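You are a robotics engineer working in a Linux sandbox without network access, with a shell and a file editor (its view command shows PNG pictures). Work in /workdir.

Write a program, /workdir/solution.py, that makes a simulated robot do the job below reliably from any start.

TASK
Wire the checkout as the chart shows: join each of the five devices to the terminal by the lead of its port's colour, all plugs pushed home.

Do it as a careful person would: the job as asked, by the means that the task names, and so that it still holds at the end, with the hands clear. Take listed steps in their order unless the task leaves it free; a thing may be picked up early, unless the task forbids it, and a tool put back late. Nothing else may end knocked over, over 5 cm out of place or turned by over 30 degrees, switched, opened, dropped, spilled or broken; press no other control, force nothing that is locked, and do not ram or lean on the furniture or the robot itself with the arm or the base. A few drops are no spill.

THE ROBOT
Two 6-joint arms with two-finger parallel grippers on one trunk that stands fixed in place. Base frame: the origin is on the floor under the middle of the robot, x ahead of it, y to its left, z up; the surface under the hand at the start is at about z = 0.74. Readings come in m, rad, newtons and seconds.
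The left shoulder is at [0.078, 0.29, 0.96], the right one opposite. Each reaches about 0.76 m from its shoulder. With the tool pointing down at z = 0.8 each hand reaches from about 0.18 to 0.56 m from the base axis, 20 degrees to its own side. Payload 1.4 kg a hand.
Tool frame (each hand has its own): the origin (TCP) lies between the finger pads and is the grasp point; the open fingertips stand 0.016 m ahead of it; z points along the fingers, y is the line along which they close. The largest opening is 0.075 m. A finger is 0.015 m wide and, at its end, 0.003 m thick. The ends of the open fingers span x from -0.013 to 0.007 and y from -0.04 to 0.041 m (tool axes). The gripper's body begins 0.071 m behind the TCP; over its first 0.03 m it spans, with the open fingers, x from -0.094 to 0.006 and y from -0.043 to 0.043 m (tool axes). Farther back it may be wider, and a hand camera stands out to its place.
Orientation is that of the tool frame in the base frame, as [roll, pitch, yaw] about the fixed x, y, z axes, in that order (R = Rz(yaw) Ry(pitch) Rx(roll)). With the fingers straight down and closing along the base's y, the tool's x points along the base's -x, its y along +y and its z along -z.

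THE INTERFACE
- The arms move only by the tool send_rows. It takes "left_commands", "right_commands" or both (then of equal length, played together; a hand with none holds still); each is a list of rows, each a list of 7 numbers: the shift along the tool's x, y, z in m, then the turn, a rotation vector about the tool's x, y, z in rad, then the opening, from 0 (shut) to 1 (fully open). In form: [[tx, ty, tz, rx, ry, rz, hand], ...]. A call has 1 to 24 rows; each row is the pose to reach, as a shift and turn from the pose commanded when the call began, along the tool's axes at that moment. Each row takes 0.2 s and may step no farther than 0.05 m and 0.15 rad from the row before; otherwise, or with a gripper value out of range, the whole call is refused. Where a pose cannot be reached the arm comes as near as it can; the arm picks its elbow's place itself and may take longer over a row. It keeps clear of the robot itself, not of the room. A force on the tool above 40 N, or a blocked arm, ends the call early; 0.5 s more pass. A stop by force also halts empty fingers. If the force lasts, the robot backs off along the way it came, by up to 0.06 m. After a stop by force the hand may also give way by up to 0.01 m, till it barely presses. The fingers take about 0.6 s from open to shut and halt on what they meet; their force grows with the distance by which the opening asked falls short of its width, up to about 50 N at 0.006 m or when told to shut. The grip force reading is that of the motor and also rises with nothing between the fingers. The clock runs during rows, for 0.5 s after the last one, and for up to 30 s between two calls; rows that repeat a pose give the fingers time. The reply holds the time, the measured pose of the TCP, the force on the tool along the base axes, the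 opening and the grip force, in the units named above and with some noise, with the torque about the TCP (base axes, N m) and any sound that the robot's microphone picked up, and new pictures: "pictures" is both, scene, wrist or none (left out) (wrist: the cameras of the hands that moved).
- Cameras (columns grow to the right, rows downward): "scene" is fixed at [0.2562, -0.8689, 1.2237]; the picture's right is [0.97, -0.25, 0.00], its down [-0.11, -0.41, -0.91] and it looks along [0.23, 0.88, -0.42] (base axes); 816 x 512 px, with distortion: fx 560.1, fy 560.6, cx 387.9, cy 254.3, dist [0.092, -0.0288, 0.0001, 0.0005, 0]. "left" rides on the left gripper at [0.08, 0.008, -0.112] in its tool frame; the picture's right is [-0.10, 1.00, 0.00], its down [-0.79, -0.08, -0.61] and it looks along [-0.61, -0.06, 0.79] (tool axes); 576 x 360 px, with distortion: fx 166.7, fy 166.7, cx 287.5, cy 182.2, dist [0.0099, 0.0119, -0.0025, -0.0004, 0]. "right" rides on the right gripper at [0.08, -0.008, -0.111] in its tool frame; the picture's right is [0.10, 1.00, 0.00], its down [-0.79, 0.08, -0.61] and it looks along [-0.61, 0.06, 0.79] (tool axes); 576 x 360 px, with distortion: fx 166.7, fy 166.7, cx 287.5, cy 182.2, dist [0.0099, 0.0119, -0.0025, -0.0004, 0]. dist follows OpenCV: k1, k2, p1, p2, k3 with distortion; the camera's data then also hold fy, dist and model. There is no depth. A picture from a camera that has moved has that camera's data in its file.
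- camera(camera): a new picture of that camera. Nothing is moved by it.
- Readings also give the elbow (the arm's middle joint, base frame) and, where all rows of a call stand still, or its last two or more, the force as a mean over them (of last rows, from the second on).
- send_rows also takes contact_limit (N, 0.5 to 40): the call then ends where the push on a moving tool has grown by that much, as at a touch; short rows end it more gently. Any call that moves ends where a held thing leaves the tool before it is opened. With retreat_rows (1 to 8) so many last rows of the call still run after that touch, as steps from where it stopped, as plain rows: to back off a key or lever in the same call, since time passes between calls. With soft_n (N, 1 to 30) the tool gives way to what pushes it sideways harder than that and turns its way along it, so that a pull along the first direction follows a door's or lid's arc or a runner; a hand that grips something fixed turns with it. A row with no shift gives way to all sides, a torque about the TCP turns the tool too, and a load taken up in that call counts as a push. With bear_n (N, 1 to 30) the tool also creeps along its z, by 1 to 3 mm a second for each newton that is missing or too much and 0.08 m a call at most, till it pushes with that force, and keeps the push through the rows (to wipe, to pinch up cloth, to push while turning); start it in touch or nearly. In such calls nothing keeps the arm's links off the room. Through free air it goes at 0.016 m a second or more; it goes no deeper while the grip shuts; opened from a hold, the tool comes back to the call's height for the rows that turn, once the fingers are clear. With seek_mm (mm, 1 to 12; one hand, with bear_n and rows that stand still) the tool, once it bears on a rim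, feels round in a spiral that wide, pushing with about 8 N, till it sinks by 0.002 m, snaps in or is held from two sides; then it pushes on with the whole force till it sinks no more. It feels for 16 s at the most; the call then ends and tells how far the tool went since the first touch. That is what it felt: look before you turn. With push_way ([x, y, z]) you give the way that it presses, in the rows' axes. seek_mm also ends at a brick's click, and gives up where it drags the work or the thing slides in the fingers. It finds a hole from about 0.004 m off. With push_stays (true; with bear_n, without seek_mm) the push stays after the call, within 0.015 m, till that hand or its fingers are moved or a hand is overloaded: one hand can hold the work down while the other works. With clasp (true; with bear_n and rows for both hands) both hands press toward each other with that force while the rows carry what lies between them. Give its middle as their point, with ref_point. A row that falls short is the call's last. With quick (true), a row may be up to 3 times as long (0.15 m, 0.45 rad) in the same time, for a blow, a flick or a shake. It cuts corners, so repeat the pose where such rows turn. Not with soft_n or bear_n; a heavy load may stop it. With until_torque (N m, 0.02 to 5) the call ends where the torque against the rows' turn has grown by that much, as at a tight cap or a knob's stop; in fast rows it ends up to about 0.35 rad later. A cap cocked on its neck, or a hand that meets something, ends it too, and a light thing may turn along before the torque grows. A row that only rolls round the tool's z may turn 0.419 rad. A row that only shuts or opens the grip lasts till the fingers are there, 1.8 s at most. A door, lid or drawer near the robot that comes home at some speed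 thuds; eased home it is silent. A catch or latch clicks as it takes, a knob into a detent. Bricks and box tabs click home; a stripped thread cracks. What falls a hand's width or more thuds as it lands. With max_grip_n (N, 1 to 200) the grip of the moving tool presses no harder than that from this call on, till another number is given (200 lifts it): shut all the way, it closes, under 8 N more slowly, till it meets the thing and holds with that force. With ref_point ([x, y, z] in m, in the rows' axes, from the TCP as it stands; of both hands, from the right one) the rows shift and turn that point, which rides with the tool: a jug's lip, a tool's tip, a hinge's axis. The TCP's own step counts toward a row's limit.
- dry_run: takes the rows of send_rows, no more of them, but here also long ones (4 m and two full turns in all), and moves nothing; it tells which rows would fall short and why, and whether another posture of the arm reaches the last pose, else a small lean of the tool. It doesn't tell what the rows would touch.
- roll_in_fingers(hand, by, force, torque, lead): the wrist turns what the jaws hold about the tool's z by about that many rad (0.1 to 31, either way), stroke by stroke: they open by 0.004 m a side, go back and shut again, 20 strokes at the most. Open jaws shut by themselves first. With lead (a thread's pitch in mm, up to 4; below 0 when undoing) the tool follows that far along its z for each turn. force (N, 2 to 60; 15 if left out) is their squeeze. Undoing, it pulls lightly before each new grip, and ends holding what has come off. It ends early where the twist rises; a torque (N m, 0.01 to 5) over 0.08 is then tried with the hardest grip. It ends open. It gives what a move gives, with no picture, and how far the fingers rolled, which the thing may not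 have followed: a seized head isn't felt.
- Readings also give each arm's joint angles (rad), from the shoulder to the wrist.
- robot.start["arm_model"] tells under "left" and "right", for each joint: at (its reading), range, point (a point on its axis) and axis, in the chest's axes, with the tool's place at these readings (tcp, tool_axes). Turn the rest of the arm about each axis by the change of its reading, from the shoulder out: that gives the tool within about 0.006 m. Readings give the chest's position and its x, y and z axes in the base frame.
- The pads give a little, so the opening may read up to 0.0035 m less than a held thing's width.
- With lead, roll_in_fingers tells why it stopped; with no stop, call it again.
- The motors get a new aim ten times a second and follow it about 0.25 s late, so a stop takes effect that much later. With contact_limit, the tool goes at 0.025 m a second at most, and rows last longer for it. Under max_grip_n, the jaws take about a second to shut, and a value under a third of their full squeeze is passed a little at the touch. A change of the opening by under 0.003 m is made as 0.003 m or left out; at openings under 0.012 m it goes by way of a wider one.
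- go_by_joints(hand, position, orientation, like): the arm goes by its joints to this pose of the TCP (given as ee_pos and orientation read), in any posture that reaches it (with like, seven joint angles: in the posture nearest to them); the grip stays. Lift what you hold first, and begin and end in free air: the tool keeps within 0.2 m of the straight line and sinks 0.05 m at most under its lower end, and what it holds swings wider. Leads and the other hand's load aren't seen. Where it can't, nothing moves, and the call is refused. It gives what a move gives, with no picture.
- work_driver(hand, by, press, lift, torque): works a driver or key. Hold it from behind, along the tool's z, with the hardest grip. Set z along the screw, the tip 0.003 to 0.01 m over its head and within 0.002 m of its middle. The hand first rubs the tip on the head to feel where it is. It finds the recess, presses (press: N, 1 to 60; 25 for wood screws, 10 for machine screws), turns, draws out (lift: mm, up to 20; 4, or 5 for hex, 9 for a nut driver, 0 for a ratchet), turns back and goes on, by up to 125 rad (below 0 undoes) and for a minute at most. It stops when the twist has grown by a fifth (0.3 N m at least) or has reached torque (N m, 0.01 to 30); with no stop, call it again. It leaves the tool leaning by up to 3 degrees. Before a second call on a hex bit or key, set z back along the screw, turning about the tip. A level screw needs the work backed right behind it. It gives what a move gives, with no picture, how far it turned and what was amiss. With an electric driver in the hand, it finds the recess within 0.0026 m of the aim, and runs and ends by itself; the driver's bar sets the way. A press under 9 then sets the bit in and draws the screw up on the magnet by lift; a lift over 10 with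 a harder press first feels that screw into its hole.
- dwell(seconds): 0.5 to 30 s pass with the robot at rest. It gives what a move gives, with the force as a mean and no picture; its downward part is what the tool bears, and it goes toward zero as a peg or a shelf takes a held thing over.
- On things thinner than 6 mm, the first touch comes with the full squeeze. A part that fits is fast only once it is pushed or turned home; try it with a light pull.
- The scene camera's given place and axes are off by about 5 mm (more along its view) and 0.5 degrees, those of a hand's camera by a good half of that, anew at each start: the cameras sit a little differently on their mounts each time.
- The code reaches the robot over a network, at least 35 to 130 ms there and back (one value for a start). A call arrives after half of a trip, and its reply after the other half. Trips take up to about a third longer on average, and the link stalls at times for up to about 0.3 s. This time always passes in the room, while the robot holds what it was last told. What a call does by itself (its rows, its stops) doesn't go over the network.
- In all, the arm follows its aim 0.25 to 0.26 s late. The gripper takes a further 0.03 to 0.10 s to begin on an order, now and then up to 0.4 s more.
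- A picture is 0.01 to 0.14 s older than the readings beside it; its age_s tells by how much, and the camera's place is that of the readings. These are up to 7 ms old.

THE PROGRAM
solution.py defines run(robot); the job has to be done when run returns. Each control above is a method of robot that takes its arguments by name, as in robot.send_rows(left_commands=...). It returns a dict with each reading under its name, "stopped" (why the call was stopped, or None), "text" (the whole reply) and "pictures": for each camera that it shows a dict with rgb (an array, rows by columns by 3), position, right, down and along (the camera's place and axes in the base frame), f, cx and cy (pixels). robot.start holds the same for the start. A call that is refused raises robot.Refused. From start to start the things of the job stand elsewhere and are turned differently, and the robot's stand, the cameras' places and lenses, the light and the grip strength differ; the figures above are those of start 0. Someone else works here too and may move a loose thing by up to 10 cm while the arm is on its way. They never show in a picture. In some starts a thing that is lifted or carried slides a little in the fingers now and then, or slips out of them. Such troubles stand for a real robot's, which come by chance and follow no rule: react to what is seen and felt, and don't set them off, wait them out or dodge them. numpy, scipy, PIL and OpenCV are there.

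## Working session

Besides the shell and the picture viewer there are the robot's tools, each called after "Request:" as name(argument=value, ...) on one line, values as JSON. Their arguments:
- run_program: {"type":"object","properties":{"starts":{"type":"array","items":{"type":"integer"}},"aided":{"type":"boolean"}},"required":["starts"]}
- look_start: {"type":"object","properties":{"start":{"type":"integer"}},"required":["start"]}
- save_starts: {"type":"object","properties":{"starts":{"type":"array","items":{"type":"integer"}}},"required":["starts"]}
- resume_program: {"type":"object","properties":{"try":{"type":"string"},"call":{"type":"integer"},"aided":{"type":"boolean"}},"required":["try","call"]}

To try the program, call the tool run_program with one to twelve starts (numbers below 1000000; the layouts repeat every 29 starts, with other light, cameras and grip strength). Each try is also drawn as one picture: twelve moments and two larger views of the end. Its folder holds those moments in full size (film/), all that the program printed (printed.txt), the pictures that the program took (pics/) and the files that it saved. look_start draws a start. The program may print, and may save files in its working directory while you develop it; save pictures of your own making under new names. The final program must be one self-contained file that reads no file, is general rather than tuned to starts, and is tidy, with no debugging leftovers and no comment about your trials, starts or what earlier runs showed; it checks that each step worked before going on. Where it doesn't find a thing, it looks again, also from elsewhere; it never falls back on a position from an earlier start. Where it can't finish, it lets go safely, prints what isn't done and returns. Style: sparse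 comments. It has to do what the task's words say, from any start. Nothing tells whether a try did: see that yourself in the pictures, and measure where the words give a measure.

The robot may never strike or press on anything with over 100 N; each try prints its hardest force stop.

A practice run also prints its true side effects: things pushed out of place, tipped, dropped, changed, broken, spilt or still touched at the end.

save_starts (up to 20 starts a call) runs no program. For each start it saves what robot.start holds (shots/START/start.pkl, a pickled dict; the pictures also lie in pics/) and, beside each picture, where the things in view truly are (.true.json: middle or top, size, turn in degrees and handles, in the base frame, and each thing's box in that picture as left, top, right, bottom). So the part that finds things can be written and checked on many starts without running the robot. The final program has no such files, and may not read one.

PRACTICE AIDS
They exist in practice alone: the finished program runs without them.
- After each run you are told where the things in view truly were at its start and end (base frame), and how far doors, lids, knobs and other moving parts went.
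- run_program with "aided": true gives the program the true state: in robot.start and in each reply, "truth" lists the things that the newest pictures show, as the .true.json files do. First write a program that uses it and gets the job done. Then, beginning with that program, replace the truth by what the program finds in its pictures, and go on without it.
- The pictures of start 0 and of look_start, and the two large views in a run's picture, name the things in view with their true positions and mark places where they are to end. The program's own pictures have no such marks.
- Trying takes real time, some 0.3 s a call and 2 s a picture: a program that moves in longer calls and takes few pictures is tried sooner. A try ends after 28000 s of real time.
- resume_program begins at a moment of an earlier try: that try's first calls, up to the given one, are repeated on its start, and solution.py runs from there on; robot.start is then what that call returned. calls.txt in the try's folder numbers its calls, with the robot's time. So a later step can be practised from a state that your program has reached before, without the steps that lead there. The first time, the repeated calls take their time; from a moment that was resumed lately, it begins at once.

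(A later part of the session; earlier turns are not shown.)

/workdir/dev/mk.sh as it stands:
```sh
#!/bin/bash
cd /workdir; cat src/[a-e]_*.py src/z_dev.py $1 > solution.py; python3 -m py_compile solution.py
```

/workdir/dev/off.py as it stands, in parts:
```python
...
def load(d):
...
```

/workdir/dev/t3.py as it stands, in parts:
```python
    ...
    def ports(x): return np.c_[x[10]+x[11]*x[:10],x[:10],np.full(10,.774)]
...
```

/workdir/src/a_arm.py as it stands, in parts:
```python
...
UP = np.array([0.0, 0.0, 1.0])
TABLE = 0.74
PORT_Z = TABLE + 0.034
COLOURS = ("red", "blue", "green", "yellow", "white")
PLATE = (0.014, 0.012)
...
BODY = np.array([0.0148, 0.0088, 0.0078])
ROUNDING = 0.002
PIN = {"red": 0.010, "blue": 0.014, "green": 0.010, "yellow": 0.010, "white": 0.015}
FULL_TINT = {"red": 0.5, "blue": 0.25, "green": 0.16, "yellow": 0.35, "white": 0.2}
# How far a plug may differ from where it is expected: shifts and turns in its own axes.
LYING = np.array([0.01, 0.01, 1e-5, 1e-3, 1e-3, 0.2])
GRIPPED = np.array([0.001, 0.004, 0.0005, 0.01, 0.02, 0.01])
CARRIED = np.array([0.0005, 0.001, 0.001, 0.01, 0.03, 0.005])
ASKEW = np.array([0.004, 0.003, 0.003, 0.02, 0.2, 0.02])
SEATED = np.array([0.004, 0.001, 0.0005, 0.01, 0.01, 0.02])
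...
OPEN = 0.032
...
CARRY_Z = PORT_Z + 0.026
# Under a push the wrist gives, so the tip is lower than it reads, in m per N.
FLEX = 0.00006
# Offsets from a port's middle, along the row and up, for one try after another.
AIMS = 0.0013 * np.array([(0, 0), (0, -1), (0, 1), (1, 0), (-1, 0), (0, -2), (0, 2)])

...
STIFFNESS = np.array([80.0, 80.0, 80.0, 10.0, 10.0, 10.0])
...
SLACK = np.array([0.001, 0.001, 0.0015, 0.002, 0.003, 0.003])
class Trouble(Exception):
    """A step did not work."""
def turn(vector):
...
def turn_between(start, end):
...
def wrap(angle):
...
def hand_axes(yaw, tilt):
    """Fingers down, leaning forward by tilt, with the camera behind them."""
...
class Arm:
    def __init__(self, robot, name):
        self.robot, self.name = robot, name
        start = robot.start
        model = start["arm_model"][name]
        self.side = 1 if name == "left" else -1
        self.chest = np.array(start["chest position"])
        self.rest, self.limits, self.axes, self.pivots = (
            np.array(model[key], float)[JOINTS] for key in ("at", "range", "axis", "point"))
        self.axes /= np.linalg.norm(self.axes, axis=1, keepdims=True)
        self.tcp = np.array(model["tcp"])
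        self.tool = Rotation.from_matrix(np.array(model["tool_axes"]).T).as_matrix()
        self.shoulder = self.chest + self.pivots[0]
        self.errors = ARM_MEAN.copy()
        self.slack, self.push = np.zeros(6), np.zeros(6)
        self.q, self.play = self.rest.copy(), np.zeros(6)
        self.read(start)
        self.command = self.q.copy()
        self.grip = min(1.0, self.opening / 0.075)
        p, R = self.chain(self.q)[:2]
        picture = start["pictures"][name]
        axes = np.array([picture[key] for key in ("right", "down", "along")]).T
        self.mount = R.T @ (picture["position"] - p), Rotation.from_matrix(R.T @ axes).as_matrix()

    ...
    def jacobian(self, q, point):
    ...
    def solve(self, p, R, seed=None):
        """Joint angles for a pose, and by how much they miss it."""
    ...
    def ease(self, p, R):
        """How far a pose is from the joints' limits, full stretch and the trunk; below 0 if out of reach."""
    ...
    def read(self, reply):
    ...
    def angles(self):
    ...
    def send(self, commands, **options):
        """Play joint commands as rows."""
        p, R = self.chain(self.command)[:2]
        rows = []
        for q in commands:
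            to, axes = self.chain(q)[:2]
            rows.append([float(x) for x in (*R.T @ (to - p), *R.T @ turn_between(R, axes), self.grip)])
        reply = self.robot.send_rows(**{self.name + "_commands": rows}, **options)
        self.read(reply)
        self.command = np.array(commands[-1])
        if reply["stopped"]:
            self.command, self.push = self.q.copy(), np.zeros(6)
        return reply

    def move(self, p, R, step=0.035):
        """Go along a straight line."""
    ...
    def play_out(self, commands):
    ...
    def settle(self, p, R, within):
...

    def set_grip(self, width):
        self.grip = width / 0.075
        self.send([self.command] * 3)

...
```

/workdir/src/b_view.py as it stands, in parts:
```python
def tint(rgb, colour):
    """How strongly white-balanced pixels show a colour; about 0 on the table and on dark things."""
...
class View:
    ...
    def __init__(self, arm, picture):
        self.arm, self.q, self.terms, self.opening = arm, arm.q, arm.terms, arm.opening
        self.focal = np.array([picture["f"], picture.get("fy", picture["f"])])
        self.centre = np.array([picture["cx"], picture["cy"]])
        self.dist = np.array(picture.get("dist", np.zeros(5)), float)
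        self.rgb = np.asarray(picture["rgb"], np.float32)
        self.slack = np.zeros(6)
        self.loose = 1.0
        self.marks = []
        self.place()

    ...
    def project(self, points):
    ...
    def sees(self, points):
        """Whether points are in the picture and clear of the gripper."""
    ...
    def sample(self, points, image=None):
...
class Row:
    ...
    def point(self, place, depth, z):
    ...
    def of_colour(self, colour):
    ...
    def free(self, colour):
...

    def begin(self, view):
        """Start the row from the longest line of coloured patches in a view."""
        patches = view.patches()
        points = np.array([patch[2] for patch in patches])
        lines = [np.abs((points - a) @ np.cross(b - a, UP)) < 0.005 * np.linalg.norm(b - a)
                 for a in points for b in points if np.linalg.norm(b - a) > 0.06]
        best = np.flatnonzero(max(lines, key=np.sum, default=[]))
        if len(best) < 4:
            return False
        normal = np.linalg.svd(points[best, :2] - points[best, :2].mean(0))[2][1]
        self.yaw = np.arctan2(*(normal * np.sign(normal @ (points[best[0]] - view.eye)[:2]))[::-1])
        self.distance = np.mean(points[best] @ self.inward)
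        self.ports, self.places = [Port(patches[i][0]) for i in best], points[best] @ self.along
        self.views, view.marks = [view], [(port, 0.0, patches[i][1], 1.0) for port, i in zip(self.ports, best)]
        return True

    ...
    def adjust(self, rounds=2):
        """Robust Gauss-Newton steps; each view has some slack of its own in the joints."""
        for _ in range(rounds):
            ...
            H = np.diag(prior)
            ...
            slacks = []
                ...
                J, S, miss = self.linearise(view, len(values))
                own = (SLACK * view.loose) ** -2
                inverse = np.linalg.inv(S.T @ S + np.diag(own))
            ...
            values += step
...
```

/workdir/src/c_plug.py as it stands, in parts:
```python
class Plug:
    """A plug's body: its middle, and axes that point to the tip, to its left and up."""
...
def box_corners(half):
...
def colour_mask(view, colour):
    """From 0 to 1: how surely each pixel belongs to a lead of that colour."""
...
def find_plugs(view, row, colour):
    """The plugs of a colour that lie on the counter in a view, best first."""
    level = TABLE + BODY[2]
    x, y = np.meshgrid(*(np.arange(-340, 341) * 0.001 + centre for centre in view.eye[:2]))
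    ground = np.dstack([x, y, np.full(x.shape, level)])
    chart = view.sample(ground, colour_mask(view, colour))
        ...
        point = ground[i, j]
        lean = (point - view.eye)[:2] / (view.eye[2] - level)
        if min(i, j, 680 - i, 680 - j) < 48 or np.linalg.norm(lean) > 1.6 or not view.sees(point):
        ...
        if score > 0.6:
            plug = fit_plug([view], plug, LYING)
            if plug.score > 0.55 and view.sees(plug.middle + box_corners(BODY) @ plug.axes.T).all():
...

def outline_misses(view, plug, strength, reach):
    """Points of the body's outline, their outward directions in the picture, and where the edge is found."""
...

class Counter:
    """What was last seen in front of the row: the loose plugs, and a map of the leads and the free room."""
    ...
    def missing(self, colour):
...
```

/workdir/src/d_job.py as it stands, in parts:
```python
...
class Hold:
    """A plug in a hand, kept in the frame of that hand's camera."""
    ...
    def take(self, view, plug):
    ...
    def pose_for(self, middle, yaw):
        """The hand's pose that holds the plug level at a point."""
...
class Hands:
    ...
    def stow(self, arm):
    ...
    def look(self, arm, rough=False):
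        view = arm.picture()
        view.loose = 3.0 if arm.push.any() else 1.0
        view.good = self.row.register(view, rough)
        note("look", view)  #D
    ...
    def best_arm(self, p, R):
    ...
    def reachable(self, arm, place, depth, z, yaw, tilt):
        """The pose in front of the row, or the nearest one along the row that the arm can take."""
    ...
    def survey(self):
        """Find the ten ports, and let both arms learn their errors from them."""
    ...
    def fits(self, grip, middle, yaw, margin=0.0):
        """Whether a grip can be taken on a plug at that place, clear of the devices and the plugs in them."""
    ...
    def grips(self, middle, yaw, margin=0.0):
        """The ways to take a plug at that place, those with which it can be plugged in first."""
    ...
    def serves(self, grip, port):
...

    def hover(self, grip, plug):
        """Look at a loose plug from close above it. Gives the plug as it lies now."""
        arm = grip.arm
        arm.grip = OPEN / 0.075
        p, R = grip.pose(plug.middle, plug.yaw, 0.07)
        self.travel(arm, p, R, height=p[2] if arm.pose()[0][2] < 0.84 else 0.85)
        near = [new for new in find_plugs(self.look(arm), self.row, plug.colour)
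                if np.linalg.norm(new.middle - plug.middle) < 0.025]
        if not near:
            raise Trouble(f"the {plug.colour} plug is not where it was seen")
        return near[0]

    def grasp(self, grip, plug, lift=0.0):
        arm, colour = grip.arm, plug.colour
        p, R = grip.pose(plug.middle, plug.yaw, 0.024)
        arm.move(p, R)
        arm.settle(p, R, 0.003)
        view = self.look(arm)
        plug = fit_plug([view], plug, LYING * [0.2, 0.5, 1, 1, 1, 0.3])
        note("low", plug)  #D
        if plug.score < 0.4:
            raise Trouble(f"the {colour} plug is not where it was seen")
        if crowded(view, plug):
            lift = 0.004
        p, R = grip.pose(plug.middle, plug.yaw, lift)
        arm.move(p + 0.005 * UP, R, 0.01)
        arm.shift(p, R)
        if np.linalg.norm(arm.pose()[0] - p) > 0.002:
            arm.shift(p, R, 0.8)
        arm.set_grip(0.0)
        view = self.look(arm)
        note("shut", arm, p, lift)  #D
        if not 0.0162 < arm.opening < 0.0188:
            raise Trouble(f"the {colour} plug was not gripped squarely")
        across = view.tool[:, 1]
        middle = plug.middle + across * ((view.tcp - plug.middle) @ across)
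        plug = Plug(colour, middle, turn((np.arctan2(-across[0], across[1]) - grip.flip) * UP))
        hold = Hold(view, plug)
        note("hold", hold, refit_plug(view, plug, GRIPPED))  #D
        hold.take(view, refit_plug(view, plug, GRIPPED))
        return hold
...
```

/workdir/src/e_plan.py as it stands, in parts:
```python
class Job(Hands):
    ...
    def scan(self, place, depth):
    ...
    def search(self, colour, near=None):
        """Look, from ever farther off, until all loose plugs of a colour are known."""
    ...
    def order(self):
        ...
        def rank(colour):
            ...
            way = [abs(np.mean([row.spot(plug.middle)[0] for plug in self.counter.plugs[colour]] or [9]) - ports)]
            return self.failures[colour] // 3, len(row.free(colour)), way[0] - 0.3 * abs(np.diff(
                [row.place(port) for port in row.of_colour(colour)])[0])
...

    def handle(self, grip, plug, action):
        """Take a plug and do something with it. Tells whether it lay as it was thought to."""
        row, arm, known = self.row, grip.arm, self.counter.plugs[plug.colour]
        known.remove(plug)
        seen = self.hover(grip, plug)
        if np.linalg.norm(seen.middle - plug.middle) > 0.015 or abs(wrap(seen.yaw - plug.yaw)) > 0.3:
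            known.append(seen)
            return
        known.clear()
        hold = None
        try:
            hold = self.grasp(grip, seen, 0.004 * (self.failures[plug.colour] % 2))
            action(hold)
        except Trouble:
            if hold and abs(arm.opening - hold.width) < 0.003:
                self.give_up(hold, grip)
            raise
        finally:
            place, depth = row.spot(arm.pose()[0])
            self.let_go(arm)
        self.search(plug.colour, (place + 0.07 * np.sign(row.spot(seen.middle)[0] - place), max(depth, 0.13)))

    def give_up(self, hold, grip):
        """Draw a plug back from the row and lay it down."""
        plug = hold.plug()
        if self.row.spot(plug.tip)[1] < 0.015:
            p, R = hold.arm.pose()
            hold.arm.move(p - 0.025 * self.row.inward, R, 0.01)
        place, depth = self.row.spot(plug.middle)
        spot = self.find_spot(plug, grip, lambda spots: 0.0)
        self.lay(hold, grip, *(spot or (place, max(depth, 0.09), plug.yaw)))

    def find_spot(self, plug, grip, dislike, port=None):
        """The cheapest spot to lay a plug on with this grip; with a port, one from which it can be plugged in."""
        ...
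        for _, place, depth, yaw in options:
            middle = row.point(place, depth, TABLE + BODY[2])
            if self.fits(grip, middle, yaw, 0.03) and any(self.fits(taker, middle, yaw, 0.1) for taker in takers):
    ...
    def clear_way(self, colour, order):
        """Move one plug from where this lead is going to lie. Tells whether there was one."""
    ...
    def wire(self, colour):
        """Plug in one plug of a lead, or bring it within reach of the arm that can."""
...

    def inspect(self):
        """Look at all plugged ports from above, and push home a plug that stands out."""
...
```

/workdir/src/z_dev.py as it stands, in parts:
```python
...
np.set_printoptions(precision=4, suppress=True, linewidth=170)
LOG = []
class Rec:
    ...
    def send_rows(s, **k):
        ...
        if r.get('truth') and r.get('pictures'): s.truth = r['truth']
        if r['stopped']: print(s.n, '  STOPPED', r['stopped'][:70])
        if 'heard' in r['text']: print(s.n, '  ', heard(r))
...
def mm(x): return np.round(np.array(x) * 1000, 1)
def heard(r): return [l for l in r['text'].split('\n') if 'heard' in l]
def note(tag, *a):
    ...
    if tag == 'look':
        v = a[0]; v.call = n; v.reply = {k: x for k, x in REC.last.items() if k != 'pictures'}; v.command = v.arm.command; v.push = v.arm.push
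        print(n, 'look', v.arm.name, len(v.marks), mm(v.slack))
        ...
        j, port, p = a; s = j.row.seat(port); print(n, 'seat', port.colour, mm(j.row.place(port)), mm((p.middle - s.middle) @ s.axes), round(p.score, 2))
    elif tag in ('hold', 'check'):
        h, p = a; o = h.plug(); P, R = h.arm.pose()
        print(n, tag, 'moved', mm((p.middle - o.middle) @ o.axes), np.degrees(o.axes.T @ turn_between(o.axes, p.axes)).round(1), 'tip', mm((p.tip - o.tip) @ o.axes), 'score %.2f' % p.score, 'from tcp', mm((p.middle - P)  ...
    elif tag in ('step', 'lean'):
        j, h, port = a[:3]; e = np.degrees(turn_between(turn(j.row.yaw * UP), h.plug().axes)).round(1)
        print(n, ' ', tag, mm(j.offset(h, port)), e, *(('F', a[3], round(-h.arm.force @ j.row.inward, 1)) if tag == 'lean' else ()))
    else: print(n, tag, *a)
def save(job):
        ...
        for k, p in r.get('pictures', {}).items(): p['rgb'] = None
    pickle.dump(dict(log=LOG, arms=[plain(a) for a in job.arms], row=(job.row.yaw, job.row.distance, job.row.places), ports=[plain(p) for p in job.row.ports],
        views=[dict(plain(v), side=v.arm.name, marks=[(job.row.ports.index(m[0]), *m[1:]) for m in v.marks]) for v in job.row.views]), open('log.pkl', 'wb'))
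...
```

View /workdir/tmp/a.png

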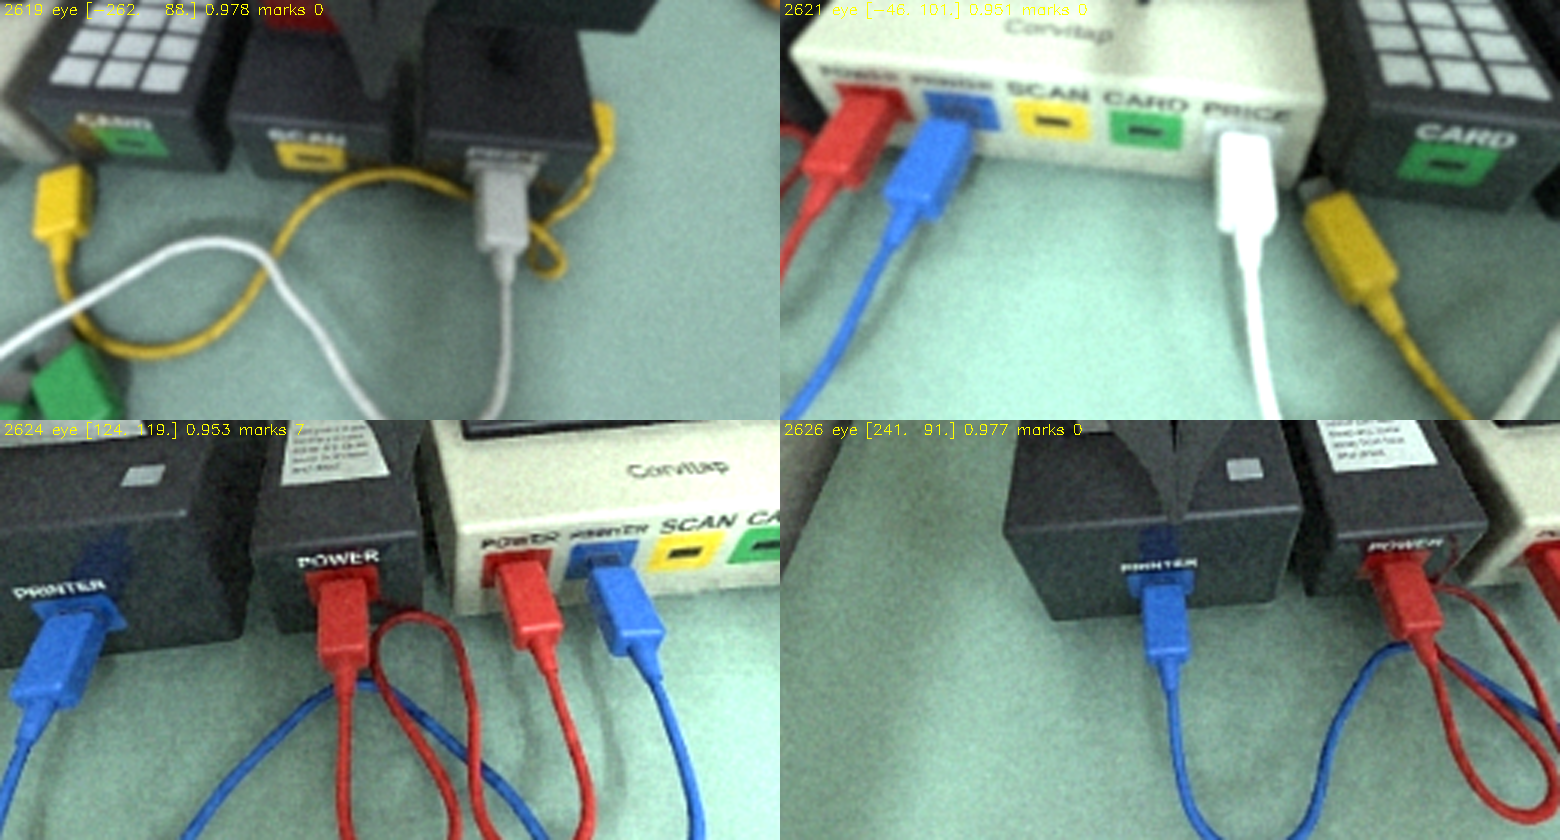

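```bash
cd /workdir; rm -rf src_old; cp -r src src_old; python3 - <<'E'
import re
def sub(f,a,b,n=1):
    s=open(f).read(); assert s.count(a)>=1,(f,a); open(f,'w').write(s.replace(a,b) if n==0 else s.replace(a,b,n))
A='src/a_arm.py'; B='src/b_view.py'; C='src/c_plug.py'; D='src/d_job.py'; E='src/e_plan.py'
sub(A,'''ROUNDING = 0.002
''','''ROUNDING = 0.002
# The height at which a lying plug's middle shows; its shaded underside does not.
LEVEL = TABLE + BODY[2] + 0.0013
''')
sub(A,'''GRIPPED = np.array([0.001, 0.004, 0.0005, 0.01, 0.02, 0.01])
CARRIED = np.array([0.0005, 0.001, 0.001, 0.01, 0.03, 0.005])
''','''GRIPPED = np.array([0.002, 0.004, 1e-5, 1e-3, 1e-3, 0.01])
CARRIED = np.array([0.0003, 0.0003, 0.0003, 1e-3, 1e-3, 1e-3])
''')
sub(A,'''# Under a push the wrist gives, so the tip is lower than it reads, in m per N.
FLEX = 0.00006
''','')
sub(A,'''AIMS = 0.0013 * np.array([(0, 0), (0, -1), (0, 1), (1, 0), (-1, 0), (0, -2), (0, 2)])''',
'''AIMS = 0.0012 * np.array([(0, 0), (0, 0), (0, 1), (0, -1), (1, 0), (-1, 0), (0, 2), (0, -2)])''')
sub(A,'''        self.slack, self.push = np.zeros(6), np.zeros(6)
''','''        self.slack, self.heard = np.zeros(6), set()
''')
sub(A,'''        self.command = np.array(commands[-1])
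        if reply["stopped"]:
            self.command, self.push = self.q.copy(), np.zeros(6)
        return reply
''','''        self.command = np.array(self.q if reply["stopped"] else commands[-1])
        self.heard |= {sound for sound in ("snap", "pop") if sound in reply["text"].partition("heard")[2]}
        return reply
''')
sub(A,'''    def set_grip(self, width):''','''    def pulse(self, point, force, travel):
        """Push at a point by the joints' springs. The force rises and falls again within one call."""
        J = self.jacobian(self.angles(), point)
        lag = J[:3].T @ force / STIFFNESS
        count = min(10, 2 + int(max(np.linalg.norm(J[:3] @ lag) / 0.035, np.linalg.norm(J[3:] @ lag) / 0.115)))
        ramp = np.linspace(min(1.0, 2.5 / np.linalg.norm(force)), 1, count)
        self.send([self.q + travel + share * lag for share in np.r_[ramp, 1, 1, 1, ramp[::-1]]])

    def relax(self):
        self.play_out([self.q])

    def set_grip(self, width):''')

s=open(C).read()
s=s.replace("    level = TABLE + BODY[2]\n","").replace(", level)",", LEVEL)").replace("- level)","- LEVEL)")
s=s.replace("fit_plug([view], plug, LYING)","fit_plug(view, row, plug, LYING)")
a=s.index("def outline_misses"); b=s.index("class Counter")
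s=s[:a]+'''def outline_misses(view, row, plug, strength, reach):
    """Points of the body's outline, their outward directions in the picture, and where the edge is found."""
    corners = plug.middle + box_corners(BODY - ROUNDING) @ plug.axes.T
    pixels = view.project(corners)
    hull = cv2.convexHull(pixels.astype(np.float32), returnPoints=False)[:, 0]
    points, normals = [], []
    for a, b in zip(hull, np.roll(hull, -1)):
        edge = pixels[b] - pixels[a]
        count = int(np.linalg.norm(edge) / 1.5)
        for share in (np.arange(count) + 0.5) / max(count, 1):
            points.append(corners[a] + share * (corners[b] - corners[a]))
            normals.append(np.array([edge[1], -edge[0]]) / np.linalg.norm(edge))
    points, normals = np.array(points), np.array(normals)
    slope = (view.project(points[:, None] + 1e-5 * np.eye(3)) - view.project(points)[:, None]) / 1e-5
    slope = np.einsum("nij,nj->ni", slope, normals)
    steps = np.arange(-reach - 1.5, reach + 1.6, 0.25)
    offsets = ROUNDING * np.linalg.norm(slope, axis=1)[:, None] + steps
    at = (view.project(points)[:, None] + offsets[..., None] * normals[:, None]).astype(np.float32)
    fall = -ndimage.gaussian_filter1d(cv2.remap(strength, at[..., 0], at[..., 1], cv2.INTER_CUBIC), 2.5, order=1)
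    top = fall[:, 6:-6].argmax(1) + 6
    before, height, after = (fall[np.arange(len(top)), top + k] for k in (-1, 0, 1))
    miss = steps[top] + 0.125 * (before - after) / np.minimum(before - 2 * height + after, -1e-6)
    clear = ~row.on_plate(view, at[:, len(steps) // 2], plug.colour)
    sharp = np.clip(height / max(np.percentile(height, 70), 1e-3), 0, 1) * (height >= np.maximum(before, after))
    return points[clear], slope[clear], miss[clear], (sharp * (sharp > 0.3))[clear]


def fit_plug(view, row, plug, spread):
    """Fit the body's outline. Spread says how far it may shift and turn in its own axes; the score is the share met."""
    strength = cv2.GaussianBlur(tint(view.rgb, plug.colour), (0, 0), 0.6)
    fitted, change = plug, np.zeros(6)
    for reach in (4, 3, 2, 1.5, 1.5):
        points, slope, miss, sharp = outline_misses(view, row, fitted, strength, reach)
        J = np.c_[slope @ plug.axes, np.cross(points - fitted.middle, slope) @ plug.axes]
        step = np.zeros(6)
        for _ in range(3):
            weight = (sharp / 0.5) ** 2 / (1 + ((miss - J @ step) / (0.3 * reach)) ** 2)
            step = np.linalg.solve((J.T * weight) @ J + np.diag(spread ** -2), J.T @ (weight * miss) - change / spread ** 2)
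        change += step
        fitted = Plug(plug.colour, plug.middle + plug.axes @ change[:3], plug.axes @ turn(change[3:]),
                      np.sum((sharp > 0) & (np.abs(miss - J @ step) < 0.8)) / max(len(miss), 20))
    return fitted


def best_fit(view, row, plug, spread, shifts):
    return max((fit_plug(view, row, Plug(plug.colour, plug.middle + plug.axes @ shift, plug.axes), spread)
                for shift in shifts), key=lambda fitted: fitted.score)


'''+s[b:]
open(C,'w').write(s)
sub(B,'''    def begin(self, view):''','''    def on_plate(self, view, pixels, colour):
        """Whether pixels look at a plate of that colour, or nearly."""
        rays = view.rays(pixels)
        hits = view.eye + rays * self.spot(view.eye)[1] / np.maximum(rays @ self.inward, 1e-3)[:, None]
        aside = np.min([np.abs(hits @ self.along - self.place(port)) for port in self.of_colour(colour)], 0)
        return (aside < PLATE[0] + 0.002) & (np.abs(hits[:, 2] - PORT_Z) < PLATE[1] + 0.003)

    def begin(self, view):''')
sub(B,"        self.loose = 1.0\n","")
sub(B,"own = (SLACK * view.loose) ** -2","own = SLACK ** -2")
sub(D,"        view.loose = 3.0 if arm.push.any() else 1.0\n","")

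s=open(D).read()
a=s.index("    def hover(self, grip, plug):")
s=s[:a]+'''    def hover(self, grip, plug):
        """Look at a loose plug from close above it. Gives the plug as it lies now, and the view."""
        arm = grip.arm
        arm.grip = OPEN / 0.075
        p, R = grip.pose(plug.middle, plug.yaw, 0.07)
        self.travel(arm, p, R, height=p[2] if arm.pose()[0][2] < 0.84 else 0.85)
        view = self.look(arm)
        near = [new for new in find_plugs(view, self.row, plug.colour) if np.linalg.norm(new.middle - plug.middle) < 0.025]
        same = fit_plug(view, self.row, plug, LYING * 0.4)
        if same.score > 0.45 and all(np.linalg.norm(new.middle - same.middle) > 0.015 for new in near):
            return same, view
        if not near:
            raise Trouble(f"the {plug.colour} plug is not where it was seen")
        return min(near, key=lambda new: np.linalg.norm(new.middle - plug.middle)), view

    def grasp(self, grip, plug, lift=0.0):
        arm, row, colour = grip.arm, self.row, plug.colour
        p, R = grip.pose(plug.middle, plug.yaw, 0.024)
        arm.move(p, R)
        arm.settle(p, R, 0.003)
        view = self.look(arm)
        plug = fit_plug(view, row, plug, LYING * [0.2, 0.5, 1, 1, 1, 0.3])
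        note("low", plug)  #D
        if plug.score < 0.35:
            raise Trouble(f"the {colour} plug is not where it was seen")
        if cable_at(view, plug, (-0.012, 0.008), COLOURS):
            lift = 0.003
        p, R = grip.pose(plug.middle, plug.yaw, lift)
        arm.move(p + 0.005 * UP, R, 0.01)
        arm.shift(p, R)
        if np.linalg.norm(arm.pose()[0] - p) > 0.002:
            arm.shift(p, R, 0.8)
        arm.set_grip(0.0)
        view = self.look(arm)
        note("shut", arm, p, lift)  #D
        if not 0.0162 < arm.opening < 0.0188:
            raise Trouble(f"the {colour} plug was not gripped squarely")
        across = view.tool[:, 1]
        middle = plug.middle + across * ((view.tcp - plug.middle) @ across)
        plug = Plug(colour, middle, turn((np.arctan2(-across[0], across[1]) - grip.flip) * UP))
        hold = Hold(view, plug)
        plug = fit_plug(view, row, plug, GRIPPED)
        note("hold", hold, plug)  #D
        hold.take(view, plug)
        return hold

    def back_out(self, hold, grip):
        """Draw the held plug back along the counter, from under a cable."""
        plug = hold.plug()
        for back in (0.04, 0.025):
            if self.fits(grip, plug.middle - back * plug.axes[:, 0], plug.yaw):
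                p, R = hold.arm.pose()
                return hold.arm.move(p - back * plug.axes[:, 0] + 0.002 * UP, R, 0.01)

    def check(self, hold):
        """Look at the held plug: it may have slid in the fingers."""
        view = self.look(hold.arm)
        same = fit_plug(view, self.row, hold.plug(), CARRIED)
        note("check", hold, same)  #D
        if same.score < 0.5:
            slid = best_fit(view, self.row, hold.plug(), ASKEW, [(x, 0, z) for x in (-0.005, 0, 0.005) for z in (-0.003, 0, 0.003)])
            note("slid", hold, slid)  #D
            if slid.score < 0.3:
                raise Trouble(f"the {hold.colour} plug slipped in the fingers")
            if slid.score > same.score + 0.2:
                hold.take(view, slid)

    def carry(self, hold, grip, place, depth, yaw):
        """Bring the held plug over the others to above a spot. A loose lead is towed well out from the ports."""
        row, plug = self.row, hold.plug()
        start, now = row.spot(plug.middle)
        stops = [(start, max(now, 0.045), plug.yaw)]
        if len(row.free(hold.colour)) == 2 and abs(place - start) > 0.15:
            for lane in np.arange(0.18, 0.1, -0.02):
                lanes = [(start + (place - start) * share, lane, yaw) for share in (0.2, 0.9)]
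                if all(self.fits(grip, row.point(s, d, CARRY_Z), yaw) for s, d, _ in lanes):
                    stops += lanes
                    break
        for s, d, angle in stops + [(place, depth, yaw)]:
            hold.arm.move(*hold.pose_for(row.point(s, d, CARRY_Z), angle), 0.02)

    def lay(self, hold, grip, place, depth, yaw):
        self.carry(hold, grip, place, depth, yaw)
        for gap in (0.008, 0.001):
            hold.arm.move(*hold.pose_for(self.row.point(place, depth, LEVEL + gap), yaw), 0.012)

    def insert(self, hold, grip, port):
        row, arm = self.row, hold.arm
        place, depth = row.place(port), 0.032 + BODY[0] + PIN[port.colour]
        self.carry(hold, grip, place + 0.03 * np.sign(row.spot(arm.shoulder)[0] - place), depth, row.yaw)
        self.check(hold)
        arm.move(*hold.pose_for(row.point(place, depth, CARRY_Z), row.yaw), 0.02)
        for aim in AIMS + [0, 0.0004]:
            arm.move(*self.toward(hold, port, np.r_[-0.028, aim]), 0.01)
            self.approach(hold, port, aim)
            if self.press(hold, port):
                return
        raise Trouble(f"the {hold.colour} plug did not go in")

    def offset(self, hold, port):
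        """The plug's tip from the port's middle: inward, along the row and up."""
        return (hold.plug().tip - self.row.middle(port)) @ turn(self.row.yaw * UP)

    def toward(self, hold, port, offset):
        seat = self.row.seat(port)
        return hold.pose_for(seat.middle + seat.axes @ (offset - [PIN[port.colour], 0, 0]), seat.yaw)

    def approach(self, hold, port, aim):
        """Step up to the port until the tip enters or stalls. Steady steps keep the joints' friction on one side."""
        arm, looked, stalls = hold.arm, False, 0
        for _ in range(24):
            if not looked and self.offset(hold, port)[0] > -0.013:
                looked = self.look(arm)
            depth = self.offset(hold, port)[0]
            if depth > 0.004 or stalls == 3:
                break
            arm.shift(*self.toward(hold, port, np.r_[depth + (0.006 if depth < -0.009 else 0.003), aim]), 0.8)
            stalls = stalls + 1 if depth > -0.005 and self.offset(hold, port)[0] < depth + 0.0007 else 0
            note("step", self, hold, port)  #D

    def press(self, hold, port):
        """Push ever harder, as long as the plug is in the port's mouth. Tells whether it is home."""
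        arm, home = hold.arm, PIN[port.colour]
        arm.heard.discard("snap")
        for force, needed in ((6, -0.005), (12, -0.003), (21, 0.002), (25, home - 0.007), (29, home - 0.007)):
            offset = self.offset(hold, port)
            if "snap" in arm.heard or offset[0] < needed:
                break
            q = arm.angles()
            travel = arm.solve(*self.toward(hold, port, offset + [0.002, 0, 0]), q)[0] - q
            arm.pulse(hold.plug().tip, force * self.row.inward, travel)
            note("lean", self, hold, port, force)  #D
        arm.relax()
        note("end", self, hold, port)  #D
        port.filled = "snap" in arm.heard or self.offset(hold, port)[0] > home - 0.001
        return port.filled

    def let_go(self, arm):
        arm.set_grip(0.027)
        p, R = arm.pose()
        back = 0.003 * self.row.inward * (self.row.spot(p)[1] < 0.035)
        arm.move(p + 0.03 * UP - back, R, 0.01)
        arm.move(p + 0.07 * UP - back, R)


def cable_at(view, plug, span, colours):
    """Whether a lead of one of these colours lies beside a plug, along that stretch of it."""
    x, y = np.meshgrid(np.arange(*span, 0.002), np.outer([-1, 1], np.linspace(0.014, 0.02, 4)))
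    points = plug.middle + np.dstack([x, y, np.full(x.shape, -0.004)]) @ plug.axes.T
    seen = view.sees(points) & (points[..., 2] < PORT_Z)
    return any(np.any(view.sample(points, colour_mask(view, colour))[seen] > 0.6) for colour in colours)
'''
open(D,'w').write(s)

s=open(E).read()
a=s.index("    def handle(self"); b=s.index("    def give_up(self")
s=s[:a]+'''    def handle(self, grip, plug, action):
        """Take a loose plug and do something with it, provided that it lies as it was thought to."""
        row, known = self.row, self.counter.plugs[plug.colour]
        others = [other for other in known if other is not plug]
        known.clear()
        seen, view = self.hover(grip, plug)
        if np.linalg.norm(seen.middle - plug.middle) > 0.015 or abs(wrap(seen.yaw - plug.yaw)) > 0.3:
            known += others + [seen]
            return
        wired = {port.colour for port in row.ports if port.filled} - {plug.colour}
        place, depth = self.hold_and(grip, seen, action, cable_at(view, seen, (-0.01, 0.045), wired))
        self.search(plug.colour, (place + 0.07 * np.sign(row.spot(seen.middle)[0] - place), max(depth, 0.13)))

    def hold_and(self, grip, plug, action, covered=False):
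        """Grasp, act and let go, whatever happens. Gives the spot where the hand let go."""
        arm, hold = grip.arm, None
        try:
            hold = self.grasp(grip, plug, 0.002 * (self.failures[plug.colour] % 2))
            if covered:
                note("covered")  #D
                self.back_out(hold, grip)
            action(hold)
        except Trouble as trouble:
            note("trouble", trouble)  #D
            if hold and abs(arm.opening - hold.width) < 0.003:
                self.give_up(hold, grip)
            raise
        finally:
            spot = self.row.spot(arm.pose()[0])
            self.let_go(arm)
        return spot

'''+s[b:]
s=s.replace("hold.arm.move(p - 0.025 * self.row.inward, R, 0.01)","hold.arm.move(p - 0.03 * self.row.inward, R, 0.01)")
s=s.replace("middle = row.point(place, depth, TABLE + BODY[2])","middle = row.point(place, depth, LEVEL)")
s=s.replace("self.failures[colour] // 3,","self.failures[colour] // 4,")
a=s.index("    def inspect(self")
s=s[:a]+'''    def look_at_seat(self, place):
        """A close picture of the plugs round a place of the row."""
        row = self.row
        for tilt, depth in ((0.15, 0.03), (0.4, 0.04), (0.6, 0.05)):
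            p, R = row.point(place, depth, 0.828), hand_axes(row.yaw, tilt)
            arm = self.best_arm(p, R)
            if arm.ease(p, R) > 0.05:
                break
        pose = self.reachable(arm, place, depth, 0.828, 0.0, tilt)
        if not pose:
            raise Trouble("a port is out of sight")
        arm.grip = 0.0
        self.travel(arm, *pose, height=0.828)
        return self.look(arm)

    def inspect(self, ports):
        """See which of these ports hold a plug, and push home one that stands out. Tells whether all was as thought."""
        row, view, proud, right = self.row, None, [], True
        way = -self.active.side
        for port in sorted(ports, key=lambda port: way * row.place(port)):
            seat = row.seat(port)
            if view is None or abs((view.eye - seat.middle) @ row.along) > 0.06:
                view = self.look_at_seat(row.place(port) + 0.025 * way)
            plug = best_fit(view, row, seat, SEATED, [(-out, 0, 0) for out in (0.0, 0.005, 0.01)])
            note("seat", self, port, plug)  #D
            there = plug.score > 0.4
            if there and (seat.middle - plug.middle) @ row.inward > 0.0025:
                proud.append((port, plug))
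            right &= there == port.filled
            port.filled = there
        for port, plug in proud:
            self.push_home(port, plug)
        return right and not proud

    def push_home(self, port, plug):
        port.filled = False
        grip = next((grip for grip in self.grips(plug.middle, plug.yaw) if self.serves(grip, port)), None)
        if not grip:
            raise Trouble(f"the {port.colour} plug is out of reach")
        note("wire", self, plug, grip, port)  #D

        def action(hold):
            if not self.press(hold, port):
                hold.arm.move(*self.toward(hold, port, np.array([-0.028, 0, 0])), 0.01)
                self.insert(hold, grip, port)

        grip.arm.grip = OPEN / 0.075
        self.travel(grip.arm, *grip.pose(plug.middle, plug.yaw, 0.05), height=0.83)
        self.hold_and(grip, plug, action)

    def step(self, order):
        """Do the next thing. Tells whether nothing is left to do."""
        row = self.row
        if not order or any("pop" in arm.heard for arm in self.arms):
            for arm in self.arms:
                arm.heard.clear()
            return self.inspect([port for port in row.ports if port.filled]) and not order
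        colour = order[0]
        self.search(colour)
        if self.counter.missing(colour) and self.failures[colour] % 2:
            self.inspect(row.of_colour(colour))
        if row.free(colour) and not self.clear_way(colour, order):
            self.wire(colour)
        return False

    def work(self):
        row = self.row
        self.survey()
        self.counter = Counter(row)
        places = np.linspace(row.places.min() - 0.05, row.places.max() + 0.05, 5)
        for place in places if self.active.side < 0 else places[::-1]:
            self.scan(place, 0.15)
        for colour in COLOURS:
            self.search(colour)
        for _ in range(70):
            order = self.order()
            if sum(self.failures.values()) > 7: break  #D
            try:
                if self.step(order):
                    break
            except Trouble as trouble:
                note("TROUBLE", trouble)  #D
                if order:
                    self.failures[order[0]] += 1
        for arm in self.arms:
            self.stow(arm)


'''
open(E,'w').write(s)

Z='src/z_dev.py'
sub(Z,"; v.push = v.arm.push","")
sub(Z,"tag in ('hold', 'check')","tag in ('hold', 'check', 'slid')")
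s=open(Z).read()
a=s.index("    elif tag in ('step', 'lean')"); b=s.index("    else: print(n, tag")
s=s[:a]+'''    elif tag in ('step', 'lean', 'end'):
        j, h, port = a[:3]; e = np.degrees(turn_between(turn(j.row.yaw * UP), h.plug().axes)).round(1); pl = h.plug()
        T = [t for t in REC.last.get('truth', []) if t['name'] == port.colour + ' plug']
        t = min(T, key=lambda t: np.linalg.norm(t['centre'] - pl.middle)) if T else None
        EV.append((n, tag, port.colour, j.row.place(port), h.arm.name, j.offset(h, port), pl.middle, pl.axes, t, a[3:], 'snap' in h.arm.heard))
        print(n, ' ', tag, mm(j.offset(h, port)), e, *a[3:], *((mm(t['centre']), t['yaw'], t['tilt']) if t else ()))
'''+s[b:]
s=s.replace("LOG = []","LOG = []; EV = []").replace("dict(log=LOG,","dict(log=LOG, ev=EV,")
s=s.replace("        if r['stopped']: print","        if s.n > 1500: raise RuntimeError('cap')\n        if r['stopped']: print")
open(Z,'w').write(s)
E
dev/mk.sh dev/m.py; grep -n "fit_plug(\[" src/*; python3 -c "
import pickle
D=pickle.load(open('runs/018_start0/log.pkl','rb'))
print([r['text'] for r in D['log'] if r.get('call')==930][0])"
```

```text
t: 891.5
left_ee_pos: [0.3343, 0.3639, 0.9734]
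left_orientation: [3.13, 0.356, -3.03]
left_force: [-0.6, 0.2, 0.3]
left_wrist_torque: [0.05, 0.0, 0.01]
left_opening: 0.0
left_gripper_force: 38.7
left_joint angles: [-0.229, -0.126, 0.0, 1.967, 0.944, 1.543, -0.11]
left_elbow: [0.048, 0.297, 1.222]
right_ee_pos: [0.5091, 0.0008, 0.7915]
right_orientation: [2.997, 0.598, 3.044]
right_force: [-3.3, 0.2, -2.8]
right_wrist_torque: [-0.21, -0.04, -0.1]
right_opening: 0.0167
right_gripper_force: 49.8
right_joint angles: [0.627, 0.857, 0.0, 1.44, 0.284, 1.836, 0.604]
right_elbow: [0.238, -0.171, 1.133]
right joints allow a turn about the tool's z of: [1.396, -2.618]
chest position: [0.0001, -0.0, 0.9599]
chest axes: [[1.0, -0.0001, 0.0], [0.0001, 1.0, 0.0], [0.0, 0.0, 1.0]]
heard: snap
stops so far: 14, the hardest at 40 N
stopped in row 1 (right hand): the arm was blocked (hand on something outside); the commanded pose is now the measured one
```

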